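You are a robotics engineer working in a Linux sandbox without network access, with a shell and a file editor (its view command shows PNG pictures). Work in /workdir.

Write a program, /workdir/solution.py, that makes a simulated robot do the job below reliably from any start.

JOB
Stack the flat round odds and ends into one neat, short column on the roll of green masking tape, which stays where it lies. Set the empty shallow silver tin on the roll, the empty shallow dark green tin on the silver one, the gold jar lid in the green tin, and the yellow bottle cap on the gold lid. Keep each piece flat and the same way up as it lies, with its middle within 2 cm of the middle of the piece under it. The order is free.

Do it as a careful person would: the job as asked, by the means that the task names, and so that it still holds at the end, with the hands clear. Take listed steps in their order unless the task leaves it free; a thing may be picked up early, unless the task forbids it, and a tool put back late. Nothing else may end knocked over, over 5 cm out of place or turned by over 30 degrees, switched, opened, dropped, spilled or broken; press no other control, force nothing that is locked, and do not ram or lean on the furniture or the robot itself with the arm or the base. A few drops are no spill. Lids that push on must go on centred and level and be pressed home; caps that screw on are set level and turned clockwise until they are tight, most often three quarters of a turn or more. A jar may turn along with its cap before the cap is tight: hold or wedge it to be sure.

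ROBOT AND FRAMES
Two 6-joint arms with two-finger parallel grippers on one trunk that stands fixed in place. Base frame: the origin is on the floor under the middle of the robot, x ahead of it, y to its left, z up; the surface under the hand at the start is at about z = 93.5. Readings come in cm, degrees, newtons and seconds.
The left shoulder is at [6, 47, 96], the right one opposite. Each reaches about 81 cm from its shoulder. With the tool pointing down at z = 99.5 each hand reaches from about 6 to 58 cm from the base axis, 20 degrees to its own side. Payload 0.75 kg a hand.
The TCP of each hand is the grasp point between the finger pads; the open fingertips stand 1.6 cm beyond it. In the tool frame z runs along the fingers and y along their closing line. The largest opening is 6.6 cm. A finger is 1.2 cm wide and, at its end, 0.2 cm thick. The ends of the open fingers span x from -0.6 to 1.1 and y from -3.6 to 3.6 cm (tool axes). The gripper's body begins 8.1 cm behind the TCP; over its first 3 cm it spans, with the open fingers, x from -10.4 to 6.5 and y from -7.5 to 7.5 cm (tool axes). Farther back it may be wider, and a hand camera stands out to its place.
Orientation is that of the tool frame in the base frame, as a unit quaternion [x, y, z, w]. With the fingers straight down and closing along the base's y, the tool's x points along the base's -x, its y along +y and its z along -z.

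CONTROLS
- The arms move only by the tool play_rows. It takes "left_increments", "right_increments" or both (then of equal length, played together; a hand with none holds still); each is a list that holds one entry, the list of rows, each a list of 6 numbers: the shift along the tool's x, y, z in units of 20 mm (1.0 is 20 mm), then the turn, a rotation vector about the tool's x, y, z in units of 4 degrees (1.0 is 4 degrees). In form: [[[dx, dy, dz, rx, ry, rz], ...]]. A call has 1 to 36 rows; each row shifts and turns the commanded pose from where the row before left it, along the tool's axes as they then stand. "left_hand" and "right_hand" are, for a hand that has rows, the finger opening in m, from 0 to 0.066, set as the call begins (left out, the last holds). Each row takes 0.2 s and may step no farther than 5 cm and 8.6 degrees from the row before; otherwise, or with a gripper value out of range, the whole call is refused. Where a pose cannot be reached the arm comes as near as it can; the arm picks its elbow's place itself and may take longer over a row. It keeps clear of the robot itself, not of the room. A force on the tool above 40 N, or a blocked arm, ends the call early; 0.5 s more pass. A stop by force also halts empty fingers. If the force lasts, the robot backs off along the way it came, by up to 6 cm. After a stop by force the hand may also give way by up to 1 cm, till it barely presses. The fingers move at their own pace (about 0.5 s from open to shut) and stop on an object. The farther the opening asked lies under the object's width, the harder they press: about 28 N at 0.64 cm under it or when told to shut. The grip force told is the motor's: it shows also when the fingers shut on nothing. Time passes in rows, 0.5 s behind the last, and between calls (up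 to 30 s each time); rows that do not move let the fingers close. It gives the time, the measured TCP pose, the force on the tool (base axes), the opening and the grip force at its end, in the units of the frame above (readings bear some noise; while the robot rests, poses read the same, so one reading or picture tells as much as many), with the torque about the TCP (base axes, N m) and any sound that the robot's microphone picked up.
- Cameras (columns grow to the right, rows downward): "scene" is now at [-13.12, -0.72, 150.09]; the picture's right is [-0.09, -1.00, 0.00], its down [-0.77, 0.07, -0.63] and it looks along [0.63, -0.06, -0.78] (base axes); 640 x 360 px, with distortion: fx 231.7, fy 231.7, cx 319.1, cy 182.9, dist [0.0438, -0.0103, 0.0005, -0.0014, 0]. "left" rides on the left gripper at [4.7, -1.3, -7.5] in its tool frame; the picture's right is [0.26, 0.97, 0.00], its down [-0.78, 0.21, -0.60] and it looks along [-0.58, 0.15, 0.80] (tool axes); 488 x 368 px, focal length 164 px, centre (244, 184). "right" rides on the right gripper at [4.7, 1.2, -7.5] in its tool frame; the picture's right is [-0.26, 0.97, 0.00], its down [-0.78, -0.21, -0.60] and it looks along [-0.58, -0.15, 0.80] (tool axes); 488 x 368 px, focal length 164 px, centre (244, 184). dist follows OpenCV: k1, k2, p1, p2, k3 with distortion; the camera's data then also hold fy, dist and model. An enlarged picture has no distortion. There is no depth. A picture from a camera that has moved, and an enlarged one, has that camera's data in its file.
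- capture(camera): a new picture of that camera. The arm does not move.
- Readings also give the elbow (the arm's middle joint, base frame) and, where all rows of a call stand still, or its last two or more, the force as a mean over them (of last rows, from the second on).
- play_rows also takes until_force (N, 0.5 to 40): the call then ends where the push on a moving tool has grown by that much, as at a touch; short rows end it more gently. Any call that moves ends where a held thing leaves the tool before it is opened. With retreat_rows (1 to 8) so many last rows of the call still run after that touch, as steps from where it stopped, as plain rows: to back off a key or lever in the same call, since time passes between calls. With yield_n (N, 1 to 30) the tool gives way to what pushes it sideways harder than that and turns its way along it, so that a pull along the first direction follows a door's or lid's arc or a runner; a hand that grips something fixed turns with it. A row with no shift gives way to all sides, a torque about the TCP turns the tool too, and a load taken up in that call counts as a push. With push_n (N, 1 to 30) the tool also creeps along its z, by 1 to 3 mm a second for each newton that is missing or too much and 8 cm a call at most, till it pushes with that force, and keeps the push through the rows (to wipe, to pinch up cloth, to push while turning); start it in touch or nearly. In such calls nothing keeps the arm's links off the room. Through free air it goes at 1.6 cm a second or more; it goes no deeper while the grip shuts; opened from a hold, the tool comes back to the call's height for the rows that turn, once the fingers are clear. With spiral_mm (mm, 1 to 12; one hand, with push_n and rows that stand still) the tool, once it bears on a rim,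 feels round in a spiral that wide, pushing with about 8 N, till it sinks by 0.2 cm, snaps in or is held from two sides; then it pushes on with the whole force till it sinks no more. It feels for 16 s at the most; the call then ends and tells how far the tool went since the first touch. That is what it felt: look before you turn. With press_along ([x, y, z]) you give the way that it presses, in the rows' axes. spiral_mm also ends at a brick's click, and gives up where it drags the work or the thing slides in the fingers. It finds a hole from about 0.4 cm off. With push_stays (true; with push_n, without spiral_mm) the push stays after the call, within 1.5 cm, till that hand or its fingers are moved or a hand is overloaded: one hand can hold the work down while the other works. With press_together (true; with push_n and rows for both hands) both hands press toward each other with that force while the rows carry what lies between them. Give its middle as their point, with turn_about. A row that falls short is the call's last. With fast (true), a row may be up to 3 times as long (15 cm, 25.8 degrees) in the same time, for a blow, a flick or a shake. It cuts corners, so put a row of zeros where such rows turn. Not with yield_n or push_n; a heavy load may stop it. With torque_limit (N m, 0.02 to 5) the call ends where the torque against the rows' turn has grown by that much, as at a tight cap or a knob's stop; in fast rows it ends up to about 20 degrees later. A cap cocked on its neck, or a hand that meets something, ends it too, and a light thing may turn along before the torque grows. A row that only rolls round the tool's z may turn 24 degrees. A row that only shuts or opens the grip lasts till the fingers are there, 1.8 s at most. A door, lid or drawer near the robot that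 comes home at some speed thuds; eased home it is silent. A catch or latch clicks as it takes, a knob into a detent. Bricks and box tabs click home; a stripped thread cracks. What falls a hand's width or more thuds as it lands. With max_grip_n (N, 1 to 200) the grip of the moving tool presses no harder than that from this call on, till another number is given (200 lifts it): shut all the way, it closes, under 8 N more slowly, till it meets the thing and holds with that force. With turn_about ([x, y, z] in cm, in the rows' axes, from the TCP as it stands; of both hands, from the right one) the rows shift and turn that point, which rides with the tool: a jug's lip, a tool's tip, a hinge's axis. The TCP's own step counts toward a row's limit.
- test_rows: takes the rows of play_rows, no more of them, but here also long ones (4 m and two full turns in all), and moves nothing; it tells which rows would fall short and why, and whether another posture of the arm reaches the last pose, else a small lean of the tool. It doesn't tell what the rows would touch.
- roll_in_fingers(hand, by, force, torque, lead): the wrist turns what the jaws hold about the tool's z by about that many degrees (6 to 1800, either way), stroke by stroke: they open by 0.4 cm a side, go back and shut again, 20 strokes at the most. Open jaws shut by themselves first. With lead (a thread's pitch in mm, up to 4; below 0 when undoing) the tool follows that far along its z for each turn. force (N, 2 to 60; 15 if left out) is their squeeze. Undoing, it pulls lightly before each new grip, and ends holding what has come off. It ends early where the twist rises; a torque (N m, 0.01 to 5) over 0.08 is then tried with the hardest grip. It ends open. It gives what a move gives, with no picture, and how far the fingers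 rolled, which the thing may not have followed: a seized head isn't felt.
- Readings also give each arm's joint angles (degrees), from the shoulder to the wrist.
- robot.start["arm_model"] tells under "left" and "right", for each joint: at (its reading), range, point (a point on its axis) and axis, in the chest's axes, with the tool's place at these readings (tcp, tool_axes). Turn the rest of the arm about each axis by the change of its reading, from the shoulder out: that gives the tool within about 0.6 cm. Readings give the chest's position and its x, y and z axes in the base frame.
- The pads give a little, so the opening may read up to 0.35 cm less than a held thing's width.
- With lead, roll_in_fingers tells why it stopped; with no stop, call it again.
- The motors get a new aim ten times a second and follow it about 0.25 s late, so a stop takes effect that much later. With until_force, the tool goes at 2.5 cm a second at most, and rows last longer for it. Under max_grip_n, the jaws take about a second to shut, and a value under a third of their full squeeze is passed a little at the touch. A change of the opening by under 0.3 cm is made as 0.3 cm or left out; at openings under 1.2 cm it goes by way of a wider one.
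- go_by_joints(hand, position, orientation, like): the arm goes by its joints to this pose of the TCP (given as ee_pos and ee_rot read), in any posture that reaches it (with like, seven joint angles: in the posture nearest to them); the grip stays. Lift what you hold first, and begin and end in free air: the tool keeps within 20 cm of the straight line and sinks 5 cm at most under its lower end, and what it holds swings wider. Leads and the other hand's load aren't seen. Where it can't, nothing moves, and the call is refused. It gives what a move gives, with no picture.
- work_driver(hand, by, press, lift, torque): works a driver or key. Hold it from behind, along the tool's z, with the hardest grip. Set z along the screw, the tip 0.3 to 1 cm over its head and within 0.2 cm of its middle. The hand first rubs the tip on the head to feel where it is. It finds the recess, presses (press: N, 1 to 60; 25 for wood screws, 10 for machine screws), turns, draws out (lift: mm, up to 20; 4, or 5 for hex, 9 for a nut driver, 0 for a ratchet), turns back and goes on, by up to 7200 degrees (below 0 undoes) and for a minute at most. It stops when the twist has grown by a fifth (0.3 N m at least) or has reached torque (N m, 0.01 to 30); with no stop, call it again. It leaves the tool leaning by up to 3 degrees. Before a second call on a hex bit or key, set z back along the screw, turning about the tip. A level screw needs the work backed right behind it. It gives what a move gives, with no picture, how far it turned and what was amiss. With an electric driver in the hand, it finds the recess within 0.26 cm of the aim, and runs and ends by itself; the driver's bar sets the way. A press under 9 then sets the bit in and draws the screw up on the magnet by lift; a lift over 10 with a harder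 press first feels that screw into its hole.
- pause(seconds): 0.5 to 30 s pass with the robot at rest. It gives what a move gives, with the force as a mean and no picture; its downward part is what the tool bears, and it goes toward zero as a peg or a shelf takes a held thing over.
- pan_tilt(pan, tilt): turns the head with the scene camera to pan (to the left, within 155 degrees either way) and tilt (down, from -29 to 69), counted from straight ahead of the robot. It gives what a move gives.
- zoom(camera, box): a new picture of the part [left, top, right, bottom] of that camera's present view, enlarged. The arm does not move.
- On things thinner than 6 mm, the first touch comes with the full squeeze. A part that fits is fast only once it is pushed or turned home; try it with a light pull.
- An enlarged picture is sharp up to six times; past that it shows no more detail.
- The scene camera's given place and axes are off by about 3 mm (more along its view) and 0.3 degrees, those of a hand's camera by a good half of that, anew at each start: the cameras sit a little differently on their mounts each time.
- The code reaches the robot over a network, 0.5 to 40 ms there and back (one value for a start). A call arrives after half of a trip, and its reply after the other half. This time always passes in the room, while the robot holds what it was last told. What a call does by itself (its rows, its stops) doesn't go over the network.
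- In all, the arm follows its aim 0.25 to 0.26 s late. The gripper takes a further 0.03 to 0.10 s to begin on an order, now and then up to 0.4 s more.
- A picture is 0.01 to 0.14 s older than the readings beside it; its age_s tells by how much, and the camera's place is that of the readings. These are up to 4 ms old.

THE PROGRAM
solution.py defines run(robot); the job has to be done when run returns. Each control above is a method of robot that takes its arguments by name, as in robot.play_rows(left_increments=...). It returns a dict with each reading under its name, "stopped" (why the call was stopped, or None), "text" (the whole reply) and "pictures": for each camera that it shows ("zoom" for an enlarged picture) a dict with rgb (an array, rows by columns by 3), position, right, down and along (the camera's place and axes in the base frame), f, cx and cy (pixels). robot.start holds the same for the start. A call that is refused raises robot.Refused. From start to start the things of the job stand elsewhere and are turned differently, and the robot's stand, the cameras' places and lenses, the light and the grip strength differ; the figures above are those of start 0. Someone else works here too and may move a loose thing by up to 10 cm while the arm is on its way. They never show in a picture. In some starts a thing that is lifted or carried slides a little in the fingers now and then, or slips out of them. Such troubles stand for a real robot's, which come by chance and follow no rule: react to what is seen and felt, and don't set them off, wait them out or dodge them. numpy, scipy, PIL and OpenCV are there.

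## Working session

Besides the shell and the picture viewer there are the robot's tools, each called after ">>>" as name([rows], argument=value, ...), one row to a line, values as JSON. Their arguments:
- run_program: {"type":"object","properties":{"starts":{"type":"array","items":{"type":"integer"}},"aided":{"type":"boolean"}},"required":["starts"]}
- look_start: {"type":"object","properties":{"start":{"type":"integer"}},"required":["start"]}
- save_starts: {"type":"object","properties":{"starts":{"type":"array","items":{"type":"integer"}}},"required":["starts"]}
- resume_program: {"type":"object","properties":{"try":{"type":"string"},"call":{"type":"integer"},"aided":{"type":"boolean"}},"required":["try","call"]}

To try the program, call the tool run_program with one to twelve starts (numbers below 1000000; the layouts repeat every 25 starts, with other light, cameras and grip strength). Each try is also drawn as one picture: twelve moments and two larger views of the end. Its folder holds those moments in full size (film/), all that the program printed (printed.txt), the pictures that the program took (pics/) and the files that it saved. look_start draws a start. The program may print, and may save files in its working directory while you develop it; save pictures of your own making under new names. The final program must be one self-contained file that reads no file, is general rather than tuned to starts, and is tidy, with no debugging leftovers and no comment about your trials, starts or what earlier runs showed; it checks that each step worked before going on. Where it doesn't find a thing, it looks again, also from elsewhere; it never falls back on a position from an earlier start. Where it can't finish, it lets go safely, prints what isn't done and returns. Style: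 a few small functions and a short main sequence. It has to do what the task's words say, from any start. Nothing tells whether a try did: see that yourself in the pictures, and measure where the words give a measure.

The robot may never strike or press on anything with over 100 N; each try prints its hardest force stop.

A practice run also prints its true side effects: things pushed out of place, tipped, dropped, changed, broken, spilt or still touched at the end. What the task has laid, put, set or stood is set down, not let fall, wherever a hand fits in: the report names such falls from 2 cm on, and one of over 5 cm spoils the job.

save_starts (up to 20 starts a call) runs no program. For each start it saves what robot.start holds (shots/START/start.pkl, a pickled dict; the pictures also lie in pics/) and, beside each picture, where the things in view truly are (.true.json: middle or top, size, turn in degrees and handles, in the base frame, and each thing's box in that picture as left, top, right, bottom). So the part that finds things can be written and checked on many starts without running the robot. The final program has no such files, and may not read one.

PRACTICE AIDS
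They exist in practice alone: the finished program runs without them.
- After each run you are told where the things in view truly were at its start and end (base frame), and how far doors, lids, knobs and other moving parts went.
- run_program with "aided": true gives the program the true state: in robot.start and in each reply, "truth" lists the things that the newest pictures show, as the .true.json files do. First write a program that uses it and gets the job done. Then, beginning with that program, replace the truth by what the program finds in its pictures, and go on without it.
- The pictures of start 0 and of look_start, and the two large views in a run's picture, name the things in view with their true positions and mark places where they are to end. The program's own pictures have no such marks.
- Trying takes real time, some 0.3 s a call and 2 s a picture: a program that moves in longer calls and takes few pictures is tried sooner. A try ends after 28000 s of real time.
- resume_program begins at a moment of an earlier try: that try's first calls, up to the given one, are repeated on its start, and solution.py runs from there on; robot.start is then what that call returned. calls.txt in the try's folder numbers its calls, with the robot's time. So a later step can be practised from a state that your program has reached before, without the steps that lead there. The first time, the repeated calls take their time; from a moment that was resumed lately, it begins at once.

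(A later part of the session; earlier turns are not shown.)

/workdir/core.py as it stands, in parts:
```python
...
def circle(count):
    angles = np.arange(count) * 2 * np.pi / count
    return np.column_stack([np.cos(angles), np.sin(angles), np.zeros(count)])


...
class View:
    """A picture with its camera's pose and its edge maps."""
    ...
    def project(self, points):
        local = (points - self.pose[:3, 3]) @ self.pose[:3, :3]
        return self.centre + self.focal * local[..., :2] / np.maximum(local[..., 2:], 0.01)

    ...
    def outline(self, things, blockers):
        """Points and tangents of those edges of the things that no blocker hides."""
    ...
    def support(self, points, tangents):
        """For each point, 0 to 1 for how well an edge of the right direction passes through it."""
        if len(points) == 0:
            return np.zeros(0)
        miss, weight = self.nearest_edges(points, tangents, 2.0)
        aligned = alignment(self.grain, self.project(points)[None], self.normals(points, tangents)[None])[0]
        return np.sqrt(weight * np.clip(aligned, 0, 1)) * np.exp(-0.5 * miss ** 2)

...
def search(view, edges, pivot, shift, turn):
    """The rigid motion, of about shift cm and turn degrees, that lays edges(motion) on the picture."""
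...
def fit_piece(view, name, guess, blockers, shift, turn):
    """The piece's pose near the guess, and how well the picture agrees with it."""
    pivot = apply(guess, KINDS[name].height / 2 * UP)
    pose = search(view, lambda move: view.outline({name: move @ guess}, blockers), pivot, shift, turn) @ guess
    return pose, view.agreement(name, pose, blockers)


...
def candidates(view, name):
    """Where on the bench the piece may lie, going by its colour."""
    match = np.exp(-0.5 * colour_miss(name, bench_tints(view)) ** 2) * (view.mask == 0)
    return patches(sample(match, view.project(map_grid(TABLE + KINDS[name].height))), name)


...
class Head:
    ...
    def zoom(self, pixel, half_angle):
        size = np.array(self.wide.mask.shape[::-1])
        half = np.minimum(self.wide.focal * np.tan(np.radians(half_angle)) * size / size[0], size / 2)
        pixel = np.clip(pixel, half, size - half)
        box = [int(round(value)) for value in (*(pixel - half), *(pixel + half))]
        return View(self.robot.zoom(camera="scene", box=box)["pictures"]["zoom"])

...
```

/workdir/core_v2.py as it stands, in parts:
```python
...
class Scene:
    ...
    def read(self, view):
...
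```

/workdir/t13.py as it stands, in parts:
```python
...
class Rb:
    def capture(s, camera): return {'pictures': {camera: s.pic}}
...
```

```bash
cd /workdir && ls runs/021_start7546/pics | head -20; head -20 runs/021_start7546/calls.txt | cut -c1-200; cat tail.py
```

```text
000_left.json
000_left.png
000_right.json
000_right.png
000_scene.json
000_scene.png
006_scene.json
006_scene.png
007_zoom.json
007_zoom.png
008_zoom.json
008_zoom.png
011_scene.json
011_scene.png
012_zoom.json
012_zoom.png
013_zoom.json
013_zoom.png
016_scene.json
016_scene.png
1 1.5 s go_by_joints
2 3.4 s go_by_joints
3 4.5 s pan_tilt
4 5.5 s pause
5 5.5 s capture
6 5.5 s zoom
7 5.6 s zoom
8 7.0 s pan_tilt
9 8.0 s pause
10 8.0 s capture
11 8.1 s zoom
12 8.1 s zoom
13 9.7 s pan_tilt
14 10.8 s pause
15 10.8 s capture
16 10.8 s zoom
17 10.8 s zoom
18 12.2 s pan_tilt
19 13.2 s pause
20 13.2 s capture


# ======== development logging
import pickle as _pk, time as _tm, traceback as _tb
np.set_printoptions(precision=2, suppress=True, linewidth=220)
_L = open('dev.txt', 'w'); _REC = []; _S = {}
def _log(*a): print(*a, file=_L, flush=True)
def _rv(P): return np.degrees(Rotation.from_matrix(P[:3, :3]).as_rotvec())
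def _short(n): return n.split()[0] if 'tin' in n else n.split()[-1]
def _truth(r):
    o = {}
    for t in r.get('truth') or []:
        n = {'tin of key leads': 'silver', 'masking tape': 'tape', 'green tin': 'green'}.get(t['name'])
        if t['name'] == 'lid': n = 'lid' if max(t['size']) > 4.5 else 'cap'
        if n: o[n] = (t['centre'], t['tilt'])
    return o
def _draw(view, things, sc=2):
    im = cv2.resize(np.ascontiguousarray(view.rgb[..., ::-1]), None, fx=sc, fy=sc, interpolation=cv2.INTER_CUBIC)
    if things:
        P, T = view.outline(things, {})
        for q, s in zip(view.project(P) * sc, view.support(P, T)):
            cv2.circle(im, (int(q[0]), int(q[1])), 1, (255, 0, 0) if s > .3 else (0, 0, 255), -1)
    return im
class _Spy:
    def __init__(s, r): s._r = r; s.n = 0; s.start = r.start; s.Refused = r.Refused; s.truth = {}; s.pic = None
    def __getattr__(s, k):
        f = getattr(s._r, k)
        def g(**kw):
            r = f(**kw); s.n += 1
            if 'truth' in r: s.truth = _truth(r)
            if r.get('pictures'): s.pic = list(r['pictures'].values())[0]
            if r.get('stopped'): _log('  STOP', s.n, r['stopped'], r['text'][:200].replace('\n', ' | '))
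            if 'sound' in r.get('text', '') or 'heard' in r.get('text', ''): _log('  SOUND', s.n, [l for l in r['text'].split('\n') if 'sound' in l or 'heard' in l])
            return r
        return g
def _wrap(owner, name):
    def deco(w):
        f = owner[name] if isinstance(owner, dict) else getattr(owner, name)
        h = lambda *a, **k: w(f, *a, **k)
        if isinstance(owner, dict): owner[name] = h
        else: setattr(owner, name, h)
    return deco
@_wrap(Arm, 'look')
def _(f, arm, things, *a, **k):
    rec = dict(kind='look', side=arm.side, state={x: y for x, y in arm.state.items() if x.startswith(arm.side)}, error=arm.error.copy(), mount=arm.mount.copy(), held=arm.held, in_hand=arm.in_hand, things=dict(things), a=a, k=dict(rough=bool(a) and a[0] is not AFTER_NUDGE))
    try: v = f(arm, things, *a, **k)
    finally: rec.update(n=_S['r'].n, pic=_S['r'].pic, truth=_S['r'].truth); _REC.append(rec)
    al = {**things, **arm.carried()}
    ag = {_short(n): round(float(v.agreement(n, p, al)), 2) for n, p in al.items()}
    held = ''
    if arm.held:
        c = arm.carried()[arm.held]
        held = f"HELD {c[:3,3]} tilt {tilt(c):.1f} inhand {arm.in_hand[:3,3]} {arm.in_hand[:3,2]} w {arm.opening()} true {_S['r'].truth.get(_short(arm.held), '')}"
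    _log(f"  look#{_S['r'].n} E {arm.error[:3,3]} {_rv(arm.error)} m {arm.mount[:3,3]} {arm.mount_support:.2f}", {n: x for n, x in ag.items() if x}, held)
    cv2.imwrite(f"d{_S['r'].n:03d}.jpg", _draw(v, al))
    return v
@_wrap(Arm, 'nudge')
def _(f, arm, goal, *a, **k):
    m = goal[:3, 3] - arm.pose()[:3, 3]; f(arm, goal, *a, **k); P = arm.pose()
    _log(f"    nudge#{_S['r'].n} {m} -> err {P[:3,3]-goal[:3,3]} {_rv(P @ np.linalg.inv(goal))} lag {arm.reading()[:3,3]-arm.aim[:3,3]} F {arm.state[arm.side+'_wrist_force']}")
@_wrap(Arm, 'ease')
def _(f, arm, *a, **k):
    p = arm.pose()[:3, 3]; f(arm, *a, **k); _log(f"    ease#{_S['r'].n} moved {arm.pose()[:3,3]-p} lag {arm.lag()}")
@_wrap(Arm, 'set_fingers')
def _(f, arm, *a, **k):
    p = arm.pose()[:3, 3]; f(arm, *a, **k)
    _log(f"  fingers#{_S['r'].n} {np.array(a)} -> {arm.opening()} {arm.state[arm.side+'_grip_force']} moved {arm.pose()[:3,3]-p}")
@_wrap(Head, 'zoom')
def _(f, head, *a, **k):
    v = f(head, *a, **k); _S.setdefault('views', []).append((_S['r'].n, v)); _REC.append(dict(kind='zoom', n=_S['r'].n, pic=_S['r'].pic, truth=_S['r'].truth, a=a)); return v
@_wrap(Scene, 'survey')
def _(f, sc, *a, **k):
    _S['views'] = []; before = (dict(sc.column), set(sc.handled)); i = len(_REC)
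    r = f(sc, *a, **k); _REC[i]['before'] = before
    _log(f"survey#{_S['r'].n} stacked {len(sc.column)} wants {sc.wanted()} askew {sc.askew or ''}", ' '.join(f"{_short(n)} {p[:3,3]} t{tilt(p):.0f} {max(v.agreement(n,p,sc.things) for _, v in _S['views']):.2f}" for n, p in sc.things.items()))
    if _REC[i]['truth']: _log('   truth', _REC[i]['truth'])
    for n, v in _S['views']: cv2.imwrite(f"d{n:03d}.jpg", _draw(v, sc.things))
    return r
@_wrap(globals(), 'plan_step')
def _(f, *a, **k):
    name, p = f(*a, **k)
    e = lambda P: np.array([np.degrees(np.arctan2(-P[0, 1], P[1, 1])), np.degrees(np.arccos(-P[2, 2]))])
    _log(f"PLAN {name} {p.arm.side} cost {p.cost:.0f} take {p.take[:3,3]} {e(p.take)} put {p.put[:3,3]} {e(p.put)} goal {p.goal[:3,3]}")
    return name, p
@_wrap(Arm, 'travel')
def _(f, arm, *g, **k):
    f(arm, *g, **k); _log(f"  travel#{_S['r'].n} goal {g[-1][:3,3]} err {arm.pose()[:3,3]-g[-1][:3,3]} lag {arm.reading()[:3,3]-arm.aim[:3,3]} stretch {arm.stretch(arm.aim):.1f}")
@_wrap(globals(), 'has_colour')
def _(f, view, name, pose):
    kind = KINDS[name]
    deck = np.vstack([share * kind.radius * circle(16) for share in (0.2, 0.4, 0.6)]) + kind.deck * UP
    tint = np.median(sample(bench_tints(view), view.project(apply(pose, deck))[None])[0], axis=0)
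    r = f(view, name, pose)
    if not r: _log('   colour', name, r, tint, np.array([colour_miss(k, tint) for k in COLUMN[1:]]))
    return r
@_wrap(globals(), 'is_upturned')
def _(f, view, name, pose):
    if name in LIDS: _log('   hollow', name, round(float(np.linalg.norm(on_deck(cv2.GaussianBlur(view.grain, (0, 0), 3.0), view, name, pose), axis=1).mean()), 3))
    return f(view, name, pose)
@_wrap(Scene, 'has_moved')
def _(f, sc, name):
    r = f(sc, name); v = _S['views'][-1][1]; _REC[-1]['kind'] = 'check'
    _log('  has_moved', r, round(v.agreement(name, sc.things[name], sc.things), 2)); cv2.imwrite(f"d{_S['r'].n:03d}.jpg", _draw(v, sc.things)); return r
@_wrap(Retry, '__init__')
def _(f, s, *a): _log('RETRY', *a); f(s, *a)
_run = run
def run(robot):
    _S['r'] = _Spy(robot); t = _tm.process_time()
    try: _run(_S['r'])
    except BaseException: _log(_tb.format_exc()); raise
    finally:
        _log('cpu', round(_tm.process_time() - t)); _pk.dump(_REC, open('rec.pkl', 'wb'))
```

```bash
cd /workdir && cat mont.py; cat brief.sh short.sh fb.sh; python3 - <<'E'
from PIL import Image, ImageDraw
d='runs/021_start7338/pics/'
fs=['089_zoom','113_left','118_left','122_left','136_zoom','161_left']
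W,H=640,420
im=Image.new('RGB',(W*3,H*2))
for i,f in enumerate(fs):
    a=Image.open(d+f+'.png').convert('RGB'); s=min(W/a.width,H/a.height); a=a.resize((int(a.width*s),int(a.height*s)),Image.LANCZOS)
    ImageDraw.Draw(a).text((4,4),f,fill=(255,255,0)); im.paste(a,(i%3*W,i//3*H))
im.save('m.png')
d='runs/021_start7546/pics/'
fs=['007_zoom','008_zoom']
im=Image.new('RGB',(1280,400))
for i,f in enumerate(fs):
    a=Image.open(d+f+'.png').convert('RGB'); print(a.size); s=min(W/a.width,H/a.height); a=a.resize((int(a.width*s),int(a.height*s)),Image.LANCZOS); im.paste(a,(i*W,0))
im.save('m2.png')
E
```

```text
import sys,cv2,numpy as np
def mont(ims,cols):
    h=max(i.shape[0] for i in ims);w=max(i.shape[1] for i in ims)
    rows=(len(ims)+cols-1)//cols
    o=np.zeros((rows*h,cols*w,3),np.uint8)
    for k,i in enumerate(ims):
        o[k//cols*h:k//cols*h+i.shape[0],k%cols*w:k%cols*w+i.shape[1]]=i
    return o
if __name__=='__main__':
    out=sys.argv[1];cols=int(sys.argv[2])
    ims=[]
    for f in sys.argv[3:]:
        i=cv2.imread(f);cv2.putText(i,f[-34:],(3,12),0,0.4,(255,255,255),1);ims.append(i)
    cv2.imwrite(out,mont(ims,cols))
#!/bin/bash
# plans, surveys, faults of a dev log; truth only for pieces that are tilted or raised oddly
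for d in "$@"; do echo "== $d"; ./short.sh $d/dev.txt | grep -E "^(PLAN|survey|RETRY|FAULT| truth| from above| STOP| SOUND| colour|Traceback|.*Error)" | sed -E 's/tape \[[^]]*\] t0 //; s/ take .* goal/ goal/; s/ 93.5\] t0/]/g; s/tape: \([^)]*\),? ?//; s/[a-z]+: \(\[[^]]* 94\.[125]\], 0\),? ?//g' | cut -c1-230; done
#!/bin/bash
# compact view of a dev log
sed -E 's/ m \[[^]]*\] [0-9.]+//; s/ F \[[^]]*\]//; s/\[ +/[/g; s/ +\]/]/g; s/ +/ /g; s/'"'"'//g; s/inhand \[[^]]*\] \[[^]]*\] //' "$1"
#!/bin/bash
# after each fault: surveys, truth, looks
./short.sh $1/dev.txt | awk "/$2/,0" | grep -vE "colour|travel|fingers|nudge|ease|from above" | sed -E 's/tape \[[^]]*\] t0 //; s/tape: \([^)]*\),? ?//; s/[a-z]+: \(\[[^]]* 94\.[125]\], 0\),? ?//g; s/ put .*//' | cut -c1-200 | head -${3:-20}
(640, 358)
(640, 358)
```

View /workdir/m.png

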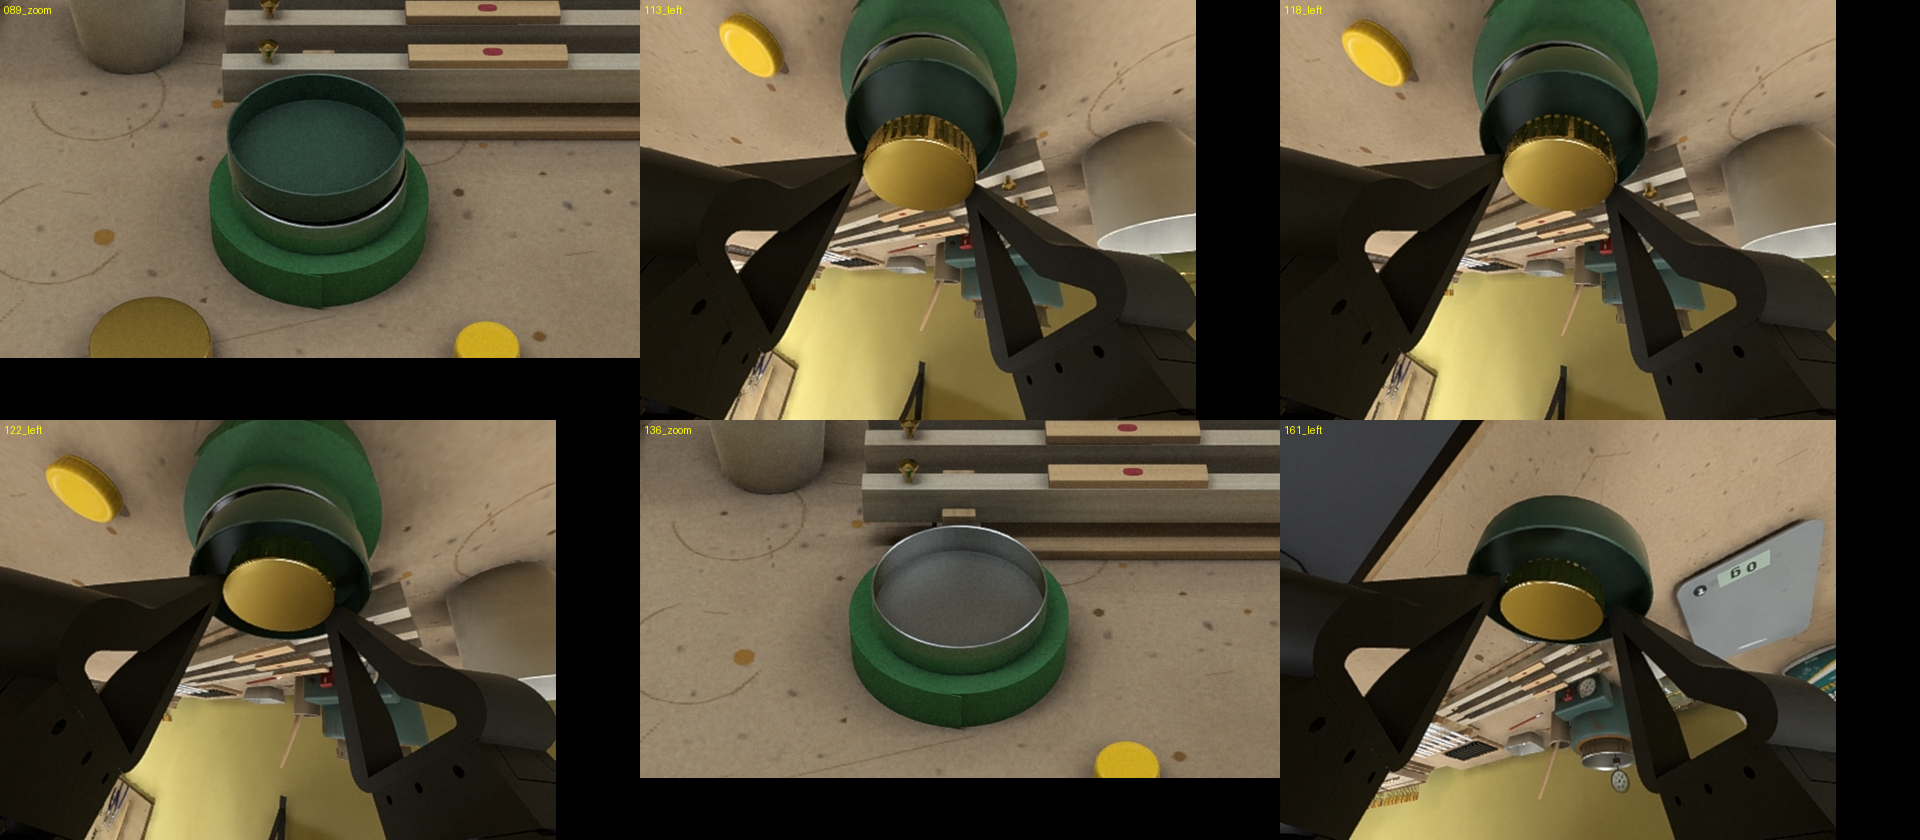

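View /workdir/m2.png

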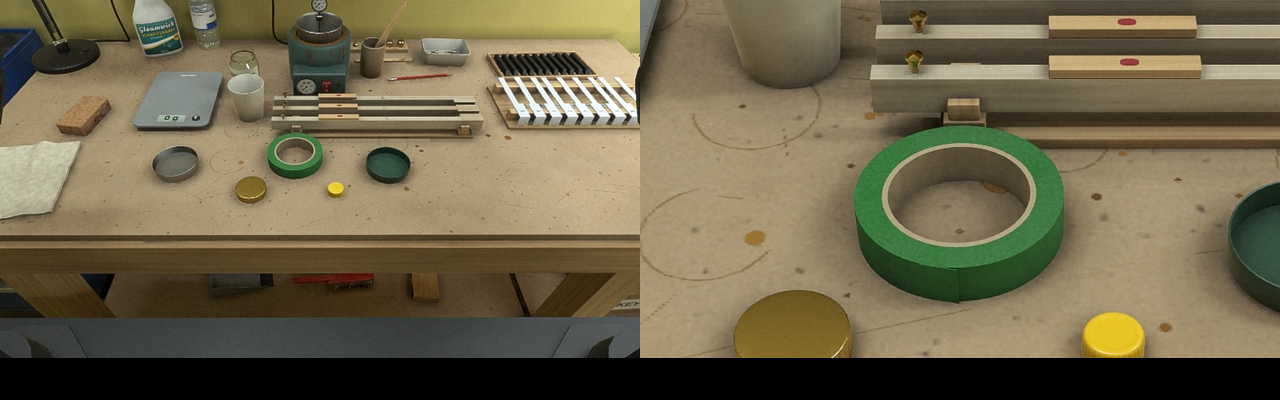

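```bash
cd /workdir && cat > t25.py <<'E'
import json, sys, numpy as np, cv2
from PIL import Image
import core as S
np.set_printoptions(precision=2, suppress=True, linewidth=200)
def load(p):
    j=json.load(open(p+'.json')); d={k:np.array(j[k],float) for k in ('position','right','down','along')}
    d.update(f=j.get('f',j.get('fx')),cx=j['cx'],cy=j['cy'],rgb=np.array(Image.open(p+'.png').convert('RGB')))
    return d
if __name__=='__main__':
    d='runs/021_start7546/pics/'
    print(open(d+'008_zoom.json').read()[:600])
    v=S.View(load(d+'007_zoom')); c=S.View(load(d+'008_zoom'))
    cs=S.candidates(v,'tape'); print([x[:3,3] for x in cs])
    for g in cs[:1]:
        for sh in [(0.8,0.8,0),(0.8,0.8,0.5)]:
            p,a=S.fit_piece(c,'tape',g,{},sh,0); print(p[:3,3],a)
            im=cv2.resize(np.ascontiguousarray(c.rgb[...,::-1]),None,fx=2,fy=2,interpolation=cv2.INTER_CUBIC)
            P,T=c.outline({'tape':p},{})
            for q,s in zip(c.project(P)*2,c.support(P,T)): cv2.circle(im,(int(q[0]),int(q[1])),1,(255,0,0) if s>.3 else (0,0,255),-1)
            cv2.imwrite('m%d.png'%(2+(sh[2]>0)),im)
        print(S.fit_piece(v,'tape',g,{},(0.8,0.8,0),0))
E
python3 t25.py
```

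```text
{"position": [-12.65, 0.01, 150.76], "right": [0.0009, -1.0, 0.0], "down": [-0.7198, -0.0006, -0.6941], "along": [0.6941, 0.0006, -0.7198], "f": 1501.4, "cx": 410.8, "cy": 300.8, "age_s": 0.123}
[array([48.2,  5. , 93.5])]
[48.13  5.01 93.5 ] 0.34640567028762775
[46.89  4.94 94.73] 0.7674955470232977
(array([[ 1.  , -0.  , -0.  , 48.13],
       [ 0.  ,  1.  , -0.  ,  5.01],
       [ 0.  ,  0.  ,  1.  , 93.5 ],
       [ 0.  ,  0.  ,  0.  ,  1.  ]]), np.float64(0.7187359816653124))
```

View /workdir/m2.png

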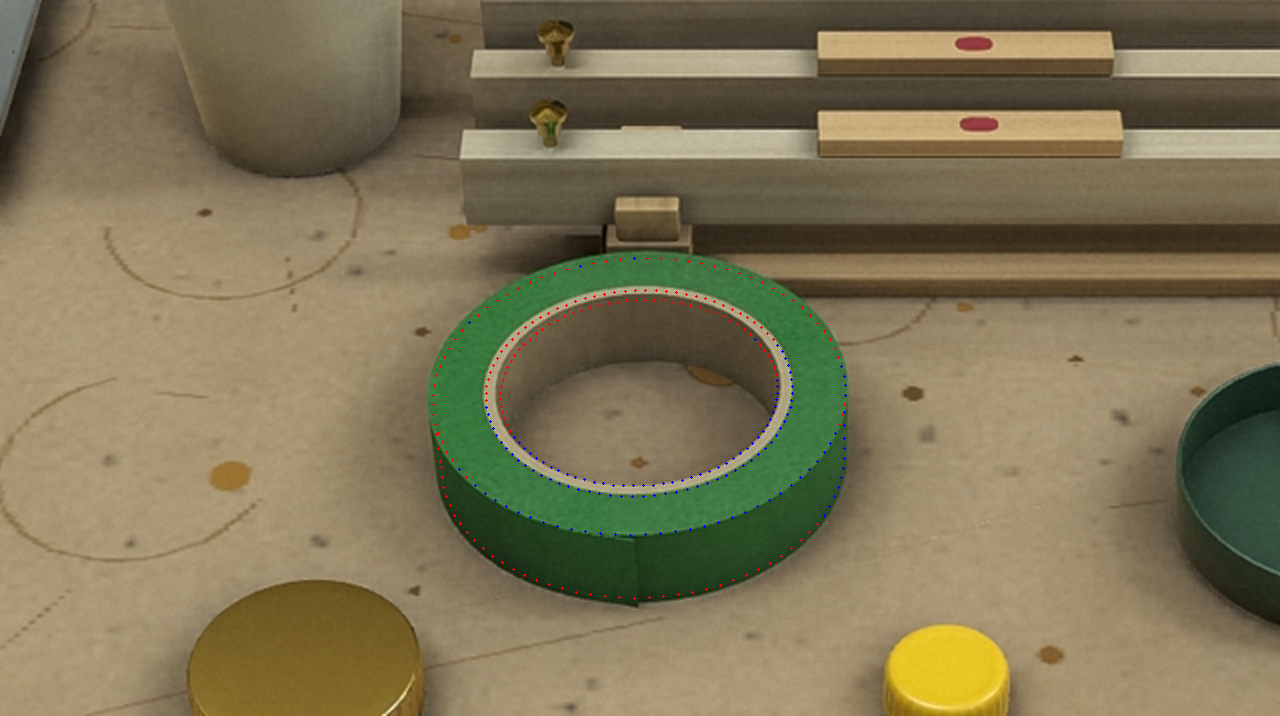

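```bash
cd /workdir && cat > t26.py <<'E'
import glob, json, re, os, numpy as np
from multiprocessing import Pool
import core as S
from t25 import load
np.set_printoptions(precision=2, suppress=True, linewidth=200)
tape={}
for f in glob.glob('shots/*/pics/*scene*.true.json')+glob.glob('shots/*/*scene*.true.json'):
    st=int(f.split('/')[1]); j=json.load(open(f))
    for t in (j if isinstance(j,list) else j.get('things',[])):
        if t['name']=='masking tape': tape[st%25]=np.array(t.get('centre',t.get('middle')))
def one(d):
    st=int(re.search(r'start(\d+)',d).group(1))
    try: v=S.View(load(d+'/pics/007_zoom')); c=S.View(load(d+'/pics/008_zoom'))
    except Exception as e: return None
    cs=S.candidates(v,'tape')
    if not cs or st%25 not in tape: return None
    p,a=S.fit_piece(c,'tape',cs[0],{},(0.8,0.8,0),0); q,b=S.fit_piece(c,'tape',cs[0],{},0.9,0)
    t=tape[st%25]-[0,0,1.2]
    return st,p[:3,3]-t,a,q[:3,3]-t,b
ds={}
for d in sorted(glob.glob('runs/*_start*')):
    if os.path.exists(d+'/pics/008_zoom.png') and os.path.exists(d+'/pics/006_scene.png'): ds[d.split('start')[1]]=d
R=[r for r in Pool(8).map(one,list(ds.values())) if r]
print(len(tape),len(R))
for r in sorted(R,key=lambda r:r[2])[:14]: print(r[0],r[1],round(r[2],2),r[3],round(r[4],2))
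A=np.array([r[1] for r in R]);B=np.array([r[3] for r in R])
print('fixed z: mean',A.mean(0),'sd',A.std(0),'| free: mean',B.mean(0),'sd',B.std(0),'min agr',min(r[4] for r in R))
print('corr x,z',np.corrcoef(B[:,0],B[:,2])[0,1], 'slope',np.polyfit(B[:,2],B[:,0],1))
E
nproc; python3 t26.py
cat > solution.py <<'E'
import numpy as np
def run(robot):
    def show(tag):
        r = robot.capture(camera="left")
        print(tag, {k: r.get(k) for k in ("left_ee_pos", "left_ee_rot", "left_grip_width", "left_grip_force", "left_wrist_force")})
        for t in r.get("truth") or []:
            if t["name"] in ("green tin", "lid", "tin of key leads"): print("   ", t["name"], t["centre"], t["tilt"], t["size"])
        robot.zoom(camera="scene", box=[280, 130, 360, 175])
    s = robot.start; w = s["left_grip_width"]
    show("before")
    robot.play_rows(left_increments=[[[0.0]*6]*5], left_hand=min(w + 0.5, 6.6) / 100, max_grip_n=200); show("opened")
    for k in range(3):
        robot.play_rows(left_increments=[[[0, 0, -0.25, 0, 0, 0]]*2 + [[0.0]*6]*3]); show("up")
E
```

```text
2
25 51
7546 [1.13 0.01 0.  ] 0.35 [-0.14 -0.06  1.25] 0.77
162 [ 0.71 -0.04  0.  ] 0.4 [-0.26 -0.28  0.98] 0.77
0 [0.69 0.17 0.  ] 0.47 [-0.09  0.05  0.77] 0.79
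379 [ 0.76 -0.75  0.  ] 0.51 [ 0.1  -0.78  0.69] 0.75
591 [ 0.66 -0.01  0.  ] 0.52 [-0.02 -0.07  0.69] 0.79
19 [1.18 0.23 0.  ] 0.55 [0.65 0.23 0.56] 0.75
4024 [ 0.6  -0.23  0.  ] 0.59 [ 0.11 -0.22  0.5 ] 0.76
7572 [0.49 0.34 0.  ] 0.6 [-0.02  0.33  0.51] 0.76
7260 [0.02 0.07 0.  ] 0.61 [-0.52  0.03  0.5 ] 0.76
7156 [ 0.64 -0.4   0.  ] 0.63 [ 0.05 -0.4   0.53] 0.79
503 [0.23 0.12 0.  ] 0.63 [-0.3  -0.02  0.5 ] 0.79
7416 [-0.45  0.51 -0.  ] 0.65 [ 0.11  0.57 -0.55] 0.8
565 [ 0.3  -0.53  0.  ] 0.67 [-0.16 -0.53  0.39] 0.77
131 [ 0.34 -0.46  0.  ] 0.69 [-0.08 -0.46  0.36] 0.77
fixed z: mean [ 0.12 -0.04  0.  ] sd [0.45 0.37 0.  ] | free: mean [-0.04 -0.05  0.15] sd [0.28 0.37 0.36] min agr 0.7455039891421118
corr x,z -0.062182372042244284 slope [-0.05 -0.03]
```

>>> resume_program(try="021_start7338", call=105, aided=true)

```text
start 7338: the program ran to its end; ended at 147 s after 14 calls; force stops 0; side effects: none; picture: runs/022_start7338/film.png
truly, at the start (base frame, cm): tin of key leads middle [38.9, 27.2, 94.5], turned 31.0 degrees; masking tape middle [42.0, 0.0, 94.7], turned -90.0 degrees; green tin middle [33.7, -21.6, 94.5], turned 69.0 degrees; lid middle [33.0, 8.0, 94.2], turned -90.0 degrees; lid middle [33.0, -8.0, 94.1], turned -90.0 degrees; loose bare key middle [50.5, -17.3, 97.3], turned -90.0 degrees; loose bare key middle [53.8, -17.3, 97.3], turned -90.0 degrees; key cradle middle [53.8, -18.5, 95.1], turned -90.0 degrees; loose bare key middle [57.1, -17.3, 97.3], turned -90.0 degrees; kitchen scale tare button middle [53.4, 22.5, 95.4], slid to -0.0 (shut 0.0, open 0.2); mixing cup middle [57.0, 11.0, 97.8], turned -90.0 degrees; glue pot switch middle [61.4, -6.7, 98.2], turned to -14.0 degrees (shut -14.0, open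 14.0); kitchen scale middle [62.0, 28.0, 94.4], turned -90.0 degrees; electric glue pot middle [70.7, -5.0, 99.7], turned -90.0 degrees
truly, at the end (base frame, cm): tin of key leads middle [42.0, 0.0, 97.0], turned 10.0 degrees; masking tape middle [42.0, 0.0, 94.7], turned -90.0 degrees; green tin middle [41.9, 0.4, 99.0], turned 90.0 degrees; lid middle [41.8, 0.3, 99.1], turned -86.0 degrees; lid middle [33.0, -8.0, 94.1], turned -90.0 degrees; mixing cup middle [57.0, 11.0, 97.8], turned -90.0 degrees; jacket thermometer needle middle [61.3, -2.0, 98.3], turned to 0.0 degrees (shut 0.0, open 270.0); loose bare key middle [50.5, -17.3, 97.3], turned -90.0 degrees; glue pot switch middle [61.4, -6.7, 98.2], turned to -14.0 degrees (shut -14.0, open 14.0); loose bare key middle [53.8, -17.3, 97.3], turned -90.0 degrees; key cradle middle [53.8, -18.5, 95.1], turned -90.0 degrees; kitchen scale tare button middle [53.4, 22.5, 95.4], slid to -0.0 (shut 0.0, open 0.2); loose bare key middle [57.1, -17.3, 97.3], turned -90.0 degrees; electric glue pot middle [70.7, -5.0, 99.7], turned -90.0 degrees; glue pot liner middle [72.5, -5.0, 105.6], turned -90.0 degrees; kitchen scale middle [62.0, 28.0, 94.4], turned -90.0 degrees
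truly, parts that move: kitchen scale tare button slides from 0 (shut) to 2 (open) mm: -0 at the start, -0 to -0 on the way, -0 at the end; glue pot switch turns from -14 (shut) to 14 (open) degrees: -14 at the start, -14 to -14 on the way, -14 at the end; jacket thermometer needle turns from 0 (shut) to 270 (open) degrees: 0 at the start, 0 to 0 on the way, 0 at the end
before {'left_ee_pos': None, 'left_ee_rot': None, 'left_grip_width': None, 'left_grip_force': None, 'left_wrist_force': None}
    tin of key leads [42.0, 0.0, 97.0] 0 [8.8, 8.8, 2.0]
    green tin [42.2, 0.1, 99.0] 0 [8.8, 8.8, 2.0]
    lid [42.2, 0.0, 99.2] 0 [5.8, 5.7, 1.5]
    lid [33.0, -8.0, 94.1] 0 [3.2, 3.2, 1.3]
opened {'left_ee_pos': None, 'left_ee_rot': None, 'left_grip_width': None, 'left_grip_force': None, 'left_wrist_force': None}
    tin of key leads [42.0, 0.0, 97.0] 0 [8.8, 8.8, 2.0]
    green tin [42.2, 0.1, 99.0] 0 [8.8, 8.8, 2.0]
    lid [42.1, 0.0, 99.1] 0 [5.8, 5.7, 1.5]
    lid [33.0, -8.0, 94.1] 0 [3.2, 3.2, 1.3]
up {'left_ee_pos': None, 'left_ee_rot': None, 'left_grip_width': None, 'left_grip_force': None, 'left_wrist_force': None}
    tin of key leads [42.0, 0.0, 97.0] 0 [8.8, 8.8, 2.0]
    green tin [42.1, 0.1, 99.0] 0 [8.8, 8.8, 2.0]
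    lid [42.0, 0.1, 99.1] 0 [5.8, 5.7, 1.5]
    lid [33.0, -8.0, 94.1] 0 [3.2, 3.2, 1.3]
up {'left_ee_pos': None, 'left_ee_rot': None, 'left_grip_width': None, 'left_grip_force': None, 'left_wrist_force': None}
    tin of key leads [42.0, 0.0, 97.0] 0 [8.8, 8.8, 2.0]
    green tin [41.9, 0.4, 99.0] 0 [8.8, 8.8, 2.0]
    lid [41.8, 0.3, 99.1] 0 [5.8, 5.7, 1.5]
    lid [33.0, -8.0, 94.1] 0 [3.2, 3.2, 1.3]
up {'left_ee_pos': None, 'left_ee_rot': None, 'left_grip_width': None, 'left_grip_force': None, 'left_wrist_force': None}
    tin of key leads [42.0, 0.0, 97.0] 0 [8.8, 8.8, 2.0]
    green tin [41.9, 0.4, 99.0] 0 [8.8, 8.8, 2.0]
    lid [41.8, 0.3, 99.1] 0 [5.8, 5.7, 1.5]
    lid [33.0, -8.0, 94.1] 0 [3.2, 3.2, 1.3]
```

```bash
cd /workdir && ls runs/022_start7338/pics | grep png; cat > solution.py <<'E'
import numpy as np
from scipy.spatial.transform import Rotation
np.set_printoptions(precision=2, suppress=True)
def run(robot):
    def show(tag, r):
        R = Rotation.from_quat(r["left_ee_rot"]).as_matrix()
        print(tag, r["left_ee_pos"], "z", R[:, 2], "y", R[:, 1], r["left_grip_width"], r["left_grip_force"], r["left_wrist_force"])
        r = robot.capture(camera="left")
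        print("   ", [(t["centre"], t["tilt"]) for t in r.get("truth") or [] if t["name"] in ("green tin", "lid") and t["centre"][2] > 96])
        robot.zoom(camera="scene", box=[285, 145, 355, 185])
        return R
    s = robot.start; w = s["left_grip_width"]
    show("before", s)
    R = show("opened", robot.play_rows(left_increments=[[[0.0]*6]*5], left_hand=min(w + 0.5, 6.6) / 100, max_grip_n=200))
    up = list(R[2] * 0.35) + [0, 0, 0]
    for k in range(5):
        show("up", robot.play_rows(left_increments=[[up] + [[0.0]*6]*3]))
E
```

```text
127_left.png
128_zoom.png
131_left.png
132_zoom.png
134_left.png
135_zoom.png
137_left.png
138_zoom.png
140_left.png
141_zoom.png
```

>>> resume_program(try="021_start7338", call=105, aided=true)

```text
start 7338: the program ran to its end; ended at 149 s after 20 calls; force stops 0; side effects: none; picture: runs/023_start7338/film.png
truly, at the start (base frame, cm): tin of key leads middle [38.9, 27.2, 94.5], turned 31.0 degrees; masking tape middle [42.0, 0.0, 94.7], turned -90.0 degrees; green tin middle [33.7, -21.6, 94.5], turned 69.0 degrees; lid middle [33.0, 8.0, 94.2], turned -90.0 degrees; lid middle [33.0, -8.0, 94.1], turned -90.0 degrees; loose bare key middle [50.5, -17.3, 97.3], turned -90.0 degrees; loose bare key middle [53.8, -17.3, 97.3], turned -90.0 degrees; key cradle middle [53.8, -18.5, 95.1], turned -90.0 degrees; loose bare key middle [57.1, -17.3, 97.3], turned -90.0 degrees; kitchen scale tare button middle [53.4, 22.5, 95.4], slid to -0.0 (shut 0.0, open 0.2); mixing cup middle [57.0, 11.0, 97.8], turned -90.0 degrees; glue pot switch middle [61.4, -6.7, 98.2], turned to -14.0 degrees (shut -14.0, open 14.0); kitchen scale middle [62.0, 28.0, 94.4], turned -90.0 degrees; electric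 glue pot middle [70.7, -5.0, 99.7], turned -90.0 degrees
truly, at the end (base frame, cm): tin of key leads middle [42.0, 0.0, 97.0], turned 10.0 degrees; masking tape middle [42.0, 0.0, 94.7], turned -90.0 degrees; green tin middle [42.2, 0.1, 99.0], turned 89.0 degrees; lid middle [42.1, 0.0, 99.1], turned -86.0 degrees; lid middle [33.0, -8.0, 94.1], turned -90.0 degrees; mixing cup middle [57.0, 11.0, 97.8], turned -90.0 degrees; glue pot switch middle [61.4, -6.7, 98.2], turned to -14.0 degrees (shut -14.0, open 14.0); loose bare key middle [50.5, -17.3, 97.3], turned -90.0 degrees; loose bare key middle [53.8, -17.3, 97.3], turned -90.0 degrees; key cradle middle [53.8, -18.5, 95.1], turned -90.0 degrees; loose bare key middle [57.1, -17.3, 97.3], turned -90.0 degrees; kitchen scale tare button middle [53.4, 22.5, 95.4], slid to -0.0 (shut 0.0, open 0.2); electric glue pot middle [70.7, -5.0, 99.7], turned -90.0 degrees; jar of glue pearls middle [68.4, 12.5, 98.9], turned 18.0 degrees; glue pot liner middle [72.5, -5.0, 105.6], turned -90.0 degrees; white keytop middle [60.0, -50.0, 95.6], turned -90.0 degrees
truly, parts that move: kitchen scale tare button slides from 0 (shut) to 2 (open) mm: -0 at the start, -0 to -0 on the way, -0 at the end; glue pot switch turns from -14 (shut) to 14 (open) degrees: -14 at the start, -14 to -14 on the way, -14 at the end
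before [42.04, 0.51, 101.15] z [ 0.22 -0.36 -0.91] y [ 0.79  0.62 -0.05] 5.68 12.7 [-14.0, 17.0, -5.4]
    [([42.2, 0.1, 99.0], 0), ([42.2, 0.0, 99.2], 0)]
opened [42.11, 0.53, 101.07] z [ 0.22 -0.35 -0.91] y [ 0.78  0.62 -0.05] 6.19 0.0 [-7.7, 9.8, -1.8]
    [([42.2, 0.1, 99.0], 0), ([42.1, 0.0, 99.1], 0)]
up [42.1, 0.59, 101.65] z [ 0.22 -0.35 -0.91] y [ 0.78  0.62 -0.05] 6.19 0.1 [-12.4, 17.0, -5.8]
    [([42.2, 0.1, 99.0], 0), ([42.1, 0.0, 99.1], 0)]
up [42.09, 0.56, 102.39] z [ 0.22 -0.35 -0.91] y [ 0.78  0.62 -0.05] 6.19 0.0 [-15.6, 20.4, -9.4]
    [([42.2, 0.1, 99.0], 0), ([42.1, 0.0, 99.1], 0)]
up [42.13, 0.5, 103.04] z [ 0.22 -0.35 -0.91] y [ 0.78  0.62 -0.05] 6.19 0.1 [-15.5, 20.4, -9.5]
    [([42.2, 0.1, 99.0], 0), ([42.1, 0.0, 99.1], 0)]
up [42.05, 0.62, 103.67] z [ 0.22 -0.35 -0.91] y [ 0.78  0.62 -0.05] 6.19 0.1 [-15.6, 19.9, -10.1]
    [([42.2, 0.1, 99.0], 0), ([42.1, 0.0, 99.1], 0)]
up [42.02, 0.64, 104.46] z [ 0.22 -0.35 -0.91] y [ 0.78  0.62 -0.05] 6.19 0.1 [-15.2, 20.8, -9.6]
    [([42.2, 0.1, 99.0], 0), ([42.1, 0.0, 99.1], 0)]
```

```bash
cd /workdir && cat > solution.py <<'E'
import numpy as np
from scipy.spatial.transform import Rotation
np.set_printoptions(precision=2, suppress=True)
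def run(robot):
    def show(tag, r):
        R = Rotation.from_quat(r["left_ee_rot"]).as_matrix()
        print(tag, r["left_ee_pos"], "z", R[:, 2], "y", R[:, 1], r["left_grip_width"], r["left_grip_force"], r["left_wrist_force"])
        r = robot.capture(camera="left")
        print("   ", [(t["centre"], t["tilt"]) for t in r.get("truth") or [] if t["name"] in ("green tin", "lid") and t["centre"][2] > 96])
        robot.zoom(camera="scene", box=[285, 135, 355, 185])
        return R
    show("now", robot.start)
    show("later", robot.pause(seconds=0.5))
E
```

```text
(no output)
```

>>> resume_program(try="021_start7338", call=106, aided=true)

```text
start 7338: the program ran to its end; ended at 144 s after 5 calls; force stops 0; side effects: pin tin is still touched; picture: runs/024_start7338/film.png
truly, at the start (base frame, cm): tin of key leads middle [38.9, 27.2, 94.5], turned 31.0 degrees; masking tape middle [42.0, 0.0, 94.7], turned -90.0 degrees; green tin middle [33.7, -21.6, 94.5], turned 69.0 degrees; lid middle [33.0, 8.0, 94.2], turned -90.0 degrees; lid middle [33.0, -8.0, 94.1], turned -90.0 degrees; loose bare key middle [50.5, -17.3, 97.3], turned -90.0 degrees; loose bare key middle [53.8, -17.3, 97.3], turned -90.0 degrees; key cradle middle [53.8, -18.5, 95.1], turned -90.0 degrees; loose bare key middle [57.1, -17.3, 97.3], turned -90.0 degrees; kitchen scale tare button middle [53.4, 22.5, 95.4], slid to -0.0 (shut 0.0, open 0.2); mixing cup middle [57.0, 11.0, 97.8], turned -90.0 degrees; glue pot switch middle [61.4, -6.7, 98.2], turned to -14.0 degrees (shut -14.0, open 14.0); kitchen scale middle [62.0, 28.0, 94.4], turned -90.0 degrees; electric glue pot middle [70.7, -5.0, 99.7], turned -90.0 degrees
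truly, at the end (base frame, cm): tin of key leads middle [42.0, 0.0, 97.0], turned 10.0 degrees; masking tape middle [42.0, 0.0, 94.7], turned -90.0 degrees; green tin middle [42.2, 0.0, 99.0], turned 89.0 degrees; lid middle [42.2, 0.0, 99.1], turned -86.0 degrees; lid middle [33.0, -8.0, 94.1], turned -90.0 degrees; mixing cup middle [57.0, 11.0, 97.8], turned -90.0 degrees; loose bare key middle [50.5, -17.3, 97.3], turned -90.0 degrees; glue pot switch middle [61.4, -6.7, 98.2], turned to -14.0 degrees (shut -14.0, open 14.0); loose bare key middle [53.8, -17.3, 97.3], turned -90.0 degrees; key cradle middle [53.8, -18.5, 95.1], turned -90.0 degrees; loose bare key middle [57.1, -17.3, 97.3], turned -90.0 degrees; kitchen scale tare button middle [53.4, 22.5, 95.4], slid to -0.0 (shut 0.0, open 0.2); electric glue pot middle [70.7, -5.0, 99.7], turned -90.0 degrees; jar of glue pearls middle [68.4, 12.5, 98.9], turned 18.0 degrees; glue pot liner middle [72.5, -5.0, 105.6], turned -90.0 degrees; kitchen scale middle [62.0, 28.0, 94.4], turned -90.0 degrees
truly, parts that move: kitchen scale tare button slides from 0 (shut) to 2 (open) mm: -0 at the start, -0 to -0 on the way, -0 at the end; glue pot switch turns from -14 (shut) to 14 (open) degrees: -14 at the start, -14 to -14 on the way, -14 at the end
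now [42.07, 0.6, 100.87] z [ 0.22 -0.34 -0.91] y [ 0.78  0.62 -0.05] 6.14 0.0 [-15.0, 19.0, -6.3]
    [([42.2, 0.1, 99.0], 0), ([42.1, 0.0, 99.1], 0)]
later [42.09, 0.52, 100.89] z [ 0.22 -0.35 -0.91] y [ 0.78  0.62 -0.05] 6.14 0.0 [-7.4, 9.2, -1.5]
    [([42.2, 0.0, 99.0], 0), ([42.2, 0.0, 99.1], 0)]
```

>>> resume_program(try="021_start7338", call=107, aided=true)

```text
start 7338: the program ran to its end; ended at 146 s after 5 calls; force stops 0; side effects: pin tin is still touched; picture: runs/025_start7338/film.png
truly, at the start (base frame, cm): tin of key leads middle [38.9, 27.2, 94.5], turned 31.0 degrees; masking tape middle [42.0, 0.0, 94.7], turned -90.0 degrees; green tin middle [33.7, -21.6, 94.5], turned 69.0 degrees; lid middle [33.0, 8.0, 94.2], turned -90.0 degrees; lid middle [33.0, -8.0, 94.1], turned -90.0 degrees; loose bare key middle [50.5, -17.3, 97.3], turned -90.0 degrees; loose bare key middle [53.8, -17.3, 97.3], turned -90.0 degrees; key cradle middle [53.8, -18.5, 95.1], turned -90.0 degrees; loose bare key middle [57.1, -17.3, 97.3], turned -90.0 degrees; kitchen scale tare button middle [53.4, 22.5, 95.4], slid to -0.0 (shut 0.0, open 0.2); mixing cup middle [57.0, 11.0, 97.8], turned -90.0 degrees; glue pot switch middle [61.4, -6.7, 98.2], turned to -14.0 degrees (shut -14.0, open 14.0); kitchen scale middle [62.0, 28.0, 94.4], turned -90.0 degrees; electric glue pot middle [70.7, -5.0, 99.7], turned -90.0 degrees
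truly, at the end (base frame, cm): tin of key leads middle [42.0, 0.0, 97.0], turned 10.0 degrees; masking tape middle [42.0, 0.0, 94.7], turned -90.0 degrees; green tin middle [42.0, 0.3, 101.7], turned 89.0 degrees; lid middle [42.0, 0.2, 101.9], turned -86.0 degrees; lid middle [33.0, -8.0, 94.1], turned -90.0 degrees; mixing cup middle [57.0, 11.0, 97.8], turned -90.0 degrees; glue pot switch middle [61.4, -6.7, 98.2], turned to -14.0 degrees (shut -14.0, open 14.0); loose bare key middle [50.5, -17.3, 97.3], turned -90.0 degrees; loose bare key middle [53.8, -17.3, 97.3], turned -90.0 degrees; key cradle middle [53.8, -18.5, 95.1], turned -90.0 degrees; loose bare key middle [57.1, -17.3, 97.3], turned -90.0 degrees; kitchen scale tare button middle [53.4, 22.5, 95.4], slid to -0.0 (shut 0.0, open 0.2); electric glue pot middle [70.7, -5.0, 99.7], turned -90.0 degrees; jar of glue pearls middle [68.4, 12.5, 98.9], turned 18.0 degrees; glue pot liner middle [72.5, -5.0, 105.6], turned -90.0 degrees; white keytop middle [60.0, -50.0, 95.6], turned -90.0 degrees
truly, parts that move: kitchen scale tare button slides from 0 (shut) to 2 (open) mm: -0 at the start, -0 to -0 on the way, -0 at the end; glue pot switch turns from -14 (shut) to 14 (open) degrees: -14 at the start, -14 to -14 on the way, -14 at the end
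now [41.94, 0.83, 103.55] z [ 0.22 -0.35 -0.91] y [ 0.79  0.62 -0.05] 6.14 0.0 [0.4, 0.0, -9.0]
    [([42.0, 0.3, 101.7], 0), ([42.0, 0.2, 101.8], 0)]
later [41.93, 0.8, 103.63] z [ 0.22 -0.35 -0.91] y [ 0.79  0.62 -0.05] 6.14 0.0 [0.5, -0.4, -7.9]
    [([42.0, 0.3, 101.7], 0), ([42.0, 0.2, 101.9], 0)]
```

```bash
cd /workdir && cp core.py solution.py && cat > t27.py <<'E'
import glob,re,pickle,numpy as np
import core as S
np.set_printoptions(precision=2, suppress=True, linewidth=200)
num=lambda s:np.array([float(x) for x in s.split()])
for f in sorted(glob.glob('runs/*/dev.txt')):
    if int(f.split('/')[1][:3])<8: continue
    L=open(f).read().split('\n'); cur=None; last=None
    for l in L:
        if l.startswith('PLAN'): cur=l
        m=re.search(r'inhand \[([^]]*)\] \[([^]]*)\] w ([\d.]+)',l)
        if m: last=m
        m=re.match(r'\s*fingers#(\d+) \[([\d. ]+)\] -> ([\d.]+) ([\d.]+) moved \[([^]]*)\]',l)
        if m and cur and 'jar lid' in cur and len(m.group(2).split())==1 and 5.9<float(m.group(2))<6.5 and last:
            p,z=num(last.group(1)),num(last.group(2))
            tip=(S.TIP_CORNER-p)@z
            print(f.split('/')[1], 'pitch %.0f'%np.degrees(np.arccos(-z[2])), 'tip %.2f'%tip, 'w',last.group(3),'ask',m.group(2),'got',m.group(3),'dz %.2f'%num(m.group(5))[2], 'tip after %.2f'%(tip+num(m.group(5))[2]))
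E
python3 t27.py | sort -k15 -n | awk 'NR<=14 || NR%6==0'; python3 t27.py | wc -l
cat > solution.py <<'E'
import numpy as np
from scipy.spatial.transform import Rotation
np.set_printoptions(precision=2, suppress=True)
def run(robot):
    def show(tag, r):
        print(tag, r["left_ee_pos"], r["left_grip_width"], r["left_grip_force"])
        return Rotation.from_quat(r["left_ee_rot"]).as_matrix()
    R = show("before", robot.start)
    Z = [[0.0]*6]*4
    for k in range(5):
        show("wide", robot.play_rows(left_increments=[Z], left_hand=0.066))
        show("narrow", robot.play_rows(left_increments=[Z], left_hand=0.059))
        show("down", robot.play_rows(left_increments=[[list(-R[2] * 0.08) + [0, 0, 0]] + Z]))
E
```

```text
009_start4 pitch 23 tip 0.54 w 5.71 ask 6.21 got 6.2 dz -0.20 tip after 0.34
009_start6 pitch 39 tip 0.73 w 5.68 ask 6.18 got 6.17 dz -0.09 tip after 0.64
010_start0 pitch 23 tip 0.72 w 5.67 ask 6.17 got 6.15 dz 0.02 tip after 0.74
010_start17 pitch 8 tip 0.71 w 5.66 ask 6.16 got 6.19 dz -0.15 tip after 0.56
010_start3 pitch 8 tip 0.70 w 5.63 ask 6.13 got 6.14 dz -0.36 tip after 0.34
010_start7 pitch 8 tip 0.64 w 5.71 ask 6.21 got 6.21 dz -0.08 tip after 0.56
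010_start8 pitch 18 tip 0.66 w 5.67 ask 6.17 got 6.17 dz -0.15 tip after 0.51
010_start9 pitch 38 tip 0.83 w 5.68 ask 6.18 got 6.03 dz -0.22 tip after 0.61
011_start1 pitch 8 tip 0.70 w 5.62 ask 6.12 got 6.12 dz -0.13 tip after 0.57
011_start10 pitch 24 tip 0.72 w 5.68 ask 6.18 got 6.16 dz -0.10 tip after 0.62
011_start11 pitch 23 tip 0.74 w 5.69 ask 6.19 got 6.19 dz -0.07 tip after 0.67
011_start12 pitch 8 tip 0.69 w 5.62 ask 6.12 got 6.12 dz -0.02 tip after 0.67
011_start13 pitch 23 tip 0.58 w 5.69 ask 6.19 got 6.19 dz -0.02 tip after 0.56
011_start2 pitch 23 tip 0.65 w 5.66 ask 6.16 got 6.17 dz -0.20 tip after 0.45
012_start16 pitch 24 tip 0.62 w 5.71 ask 6.21 got 6.19 dz -0.14 tip after 0.48
013_start3023 pitch 8 tip 0.78 w 5.68 ask 6.18 got 6.16 dz 0.07 tip after 0.85
014_start4 pitch 23 tip 0.75 w 5.68 ask 6.18 got 6.2 dz -0.31 tip after 0.44
015_start193 pitch 8 tip 0.79 w 5.62 ask 6.12 got 6.12 dz -0.32 tip after 0.47
015_start379 pitch 23 tip 0.60 w 5.71 ask 6.21 got 6.19 dz -0.06 tip after 0.54
016_start565 pitch 38 tip 0.78 w 5.66 ask 6.16 got 6.22 dz 0.01 tip after 0.79
016_start689 pitch 8 tip 0.68 w 5.63 ask 6.13 got 6.12 dz -0.01 tip after 0.67
018_start2 pitch 23 tip 0.59 w 5.69 ask 6.19 got 6.26 dz -0.17 tip after 0.42
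019_start6 pitch 38 tip 0.84 w 5.61 ask 6.11 got 6.04 dz -0.19 tip after 0.65
66
```

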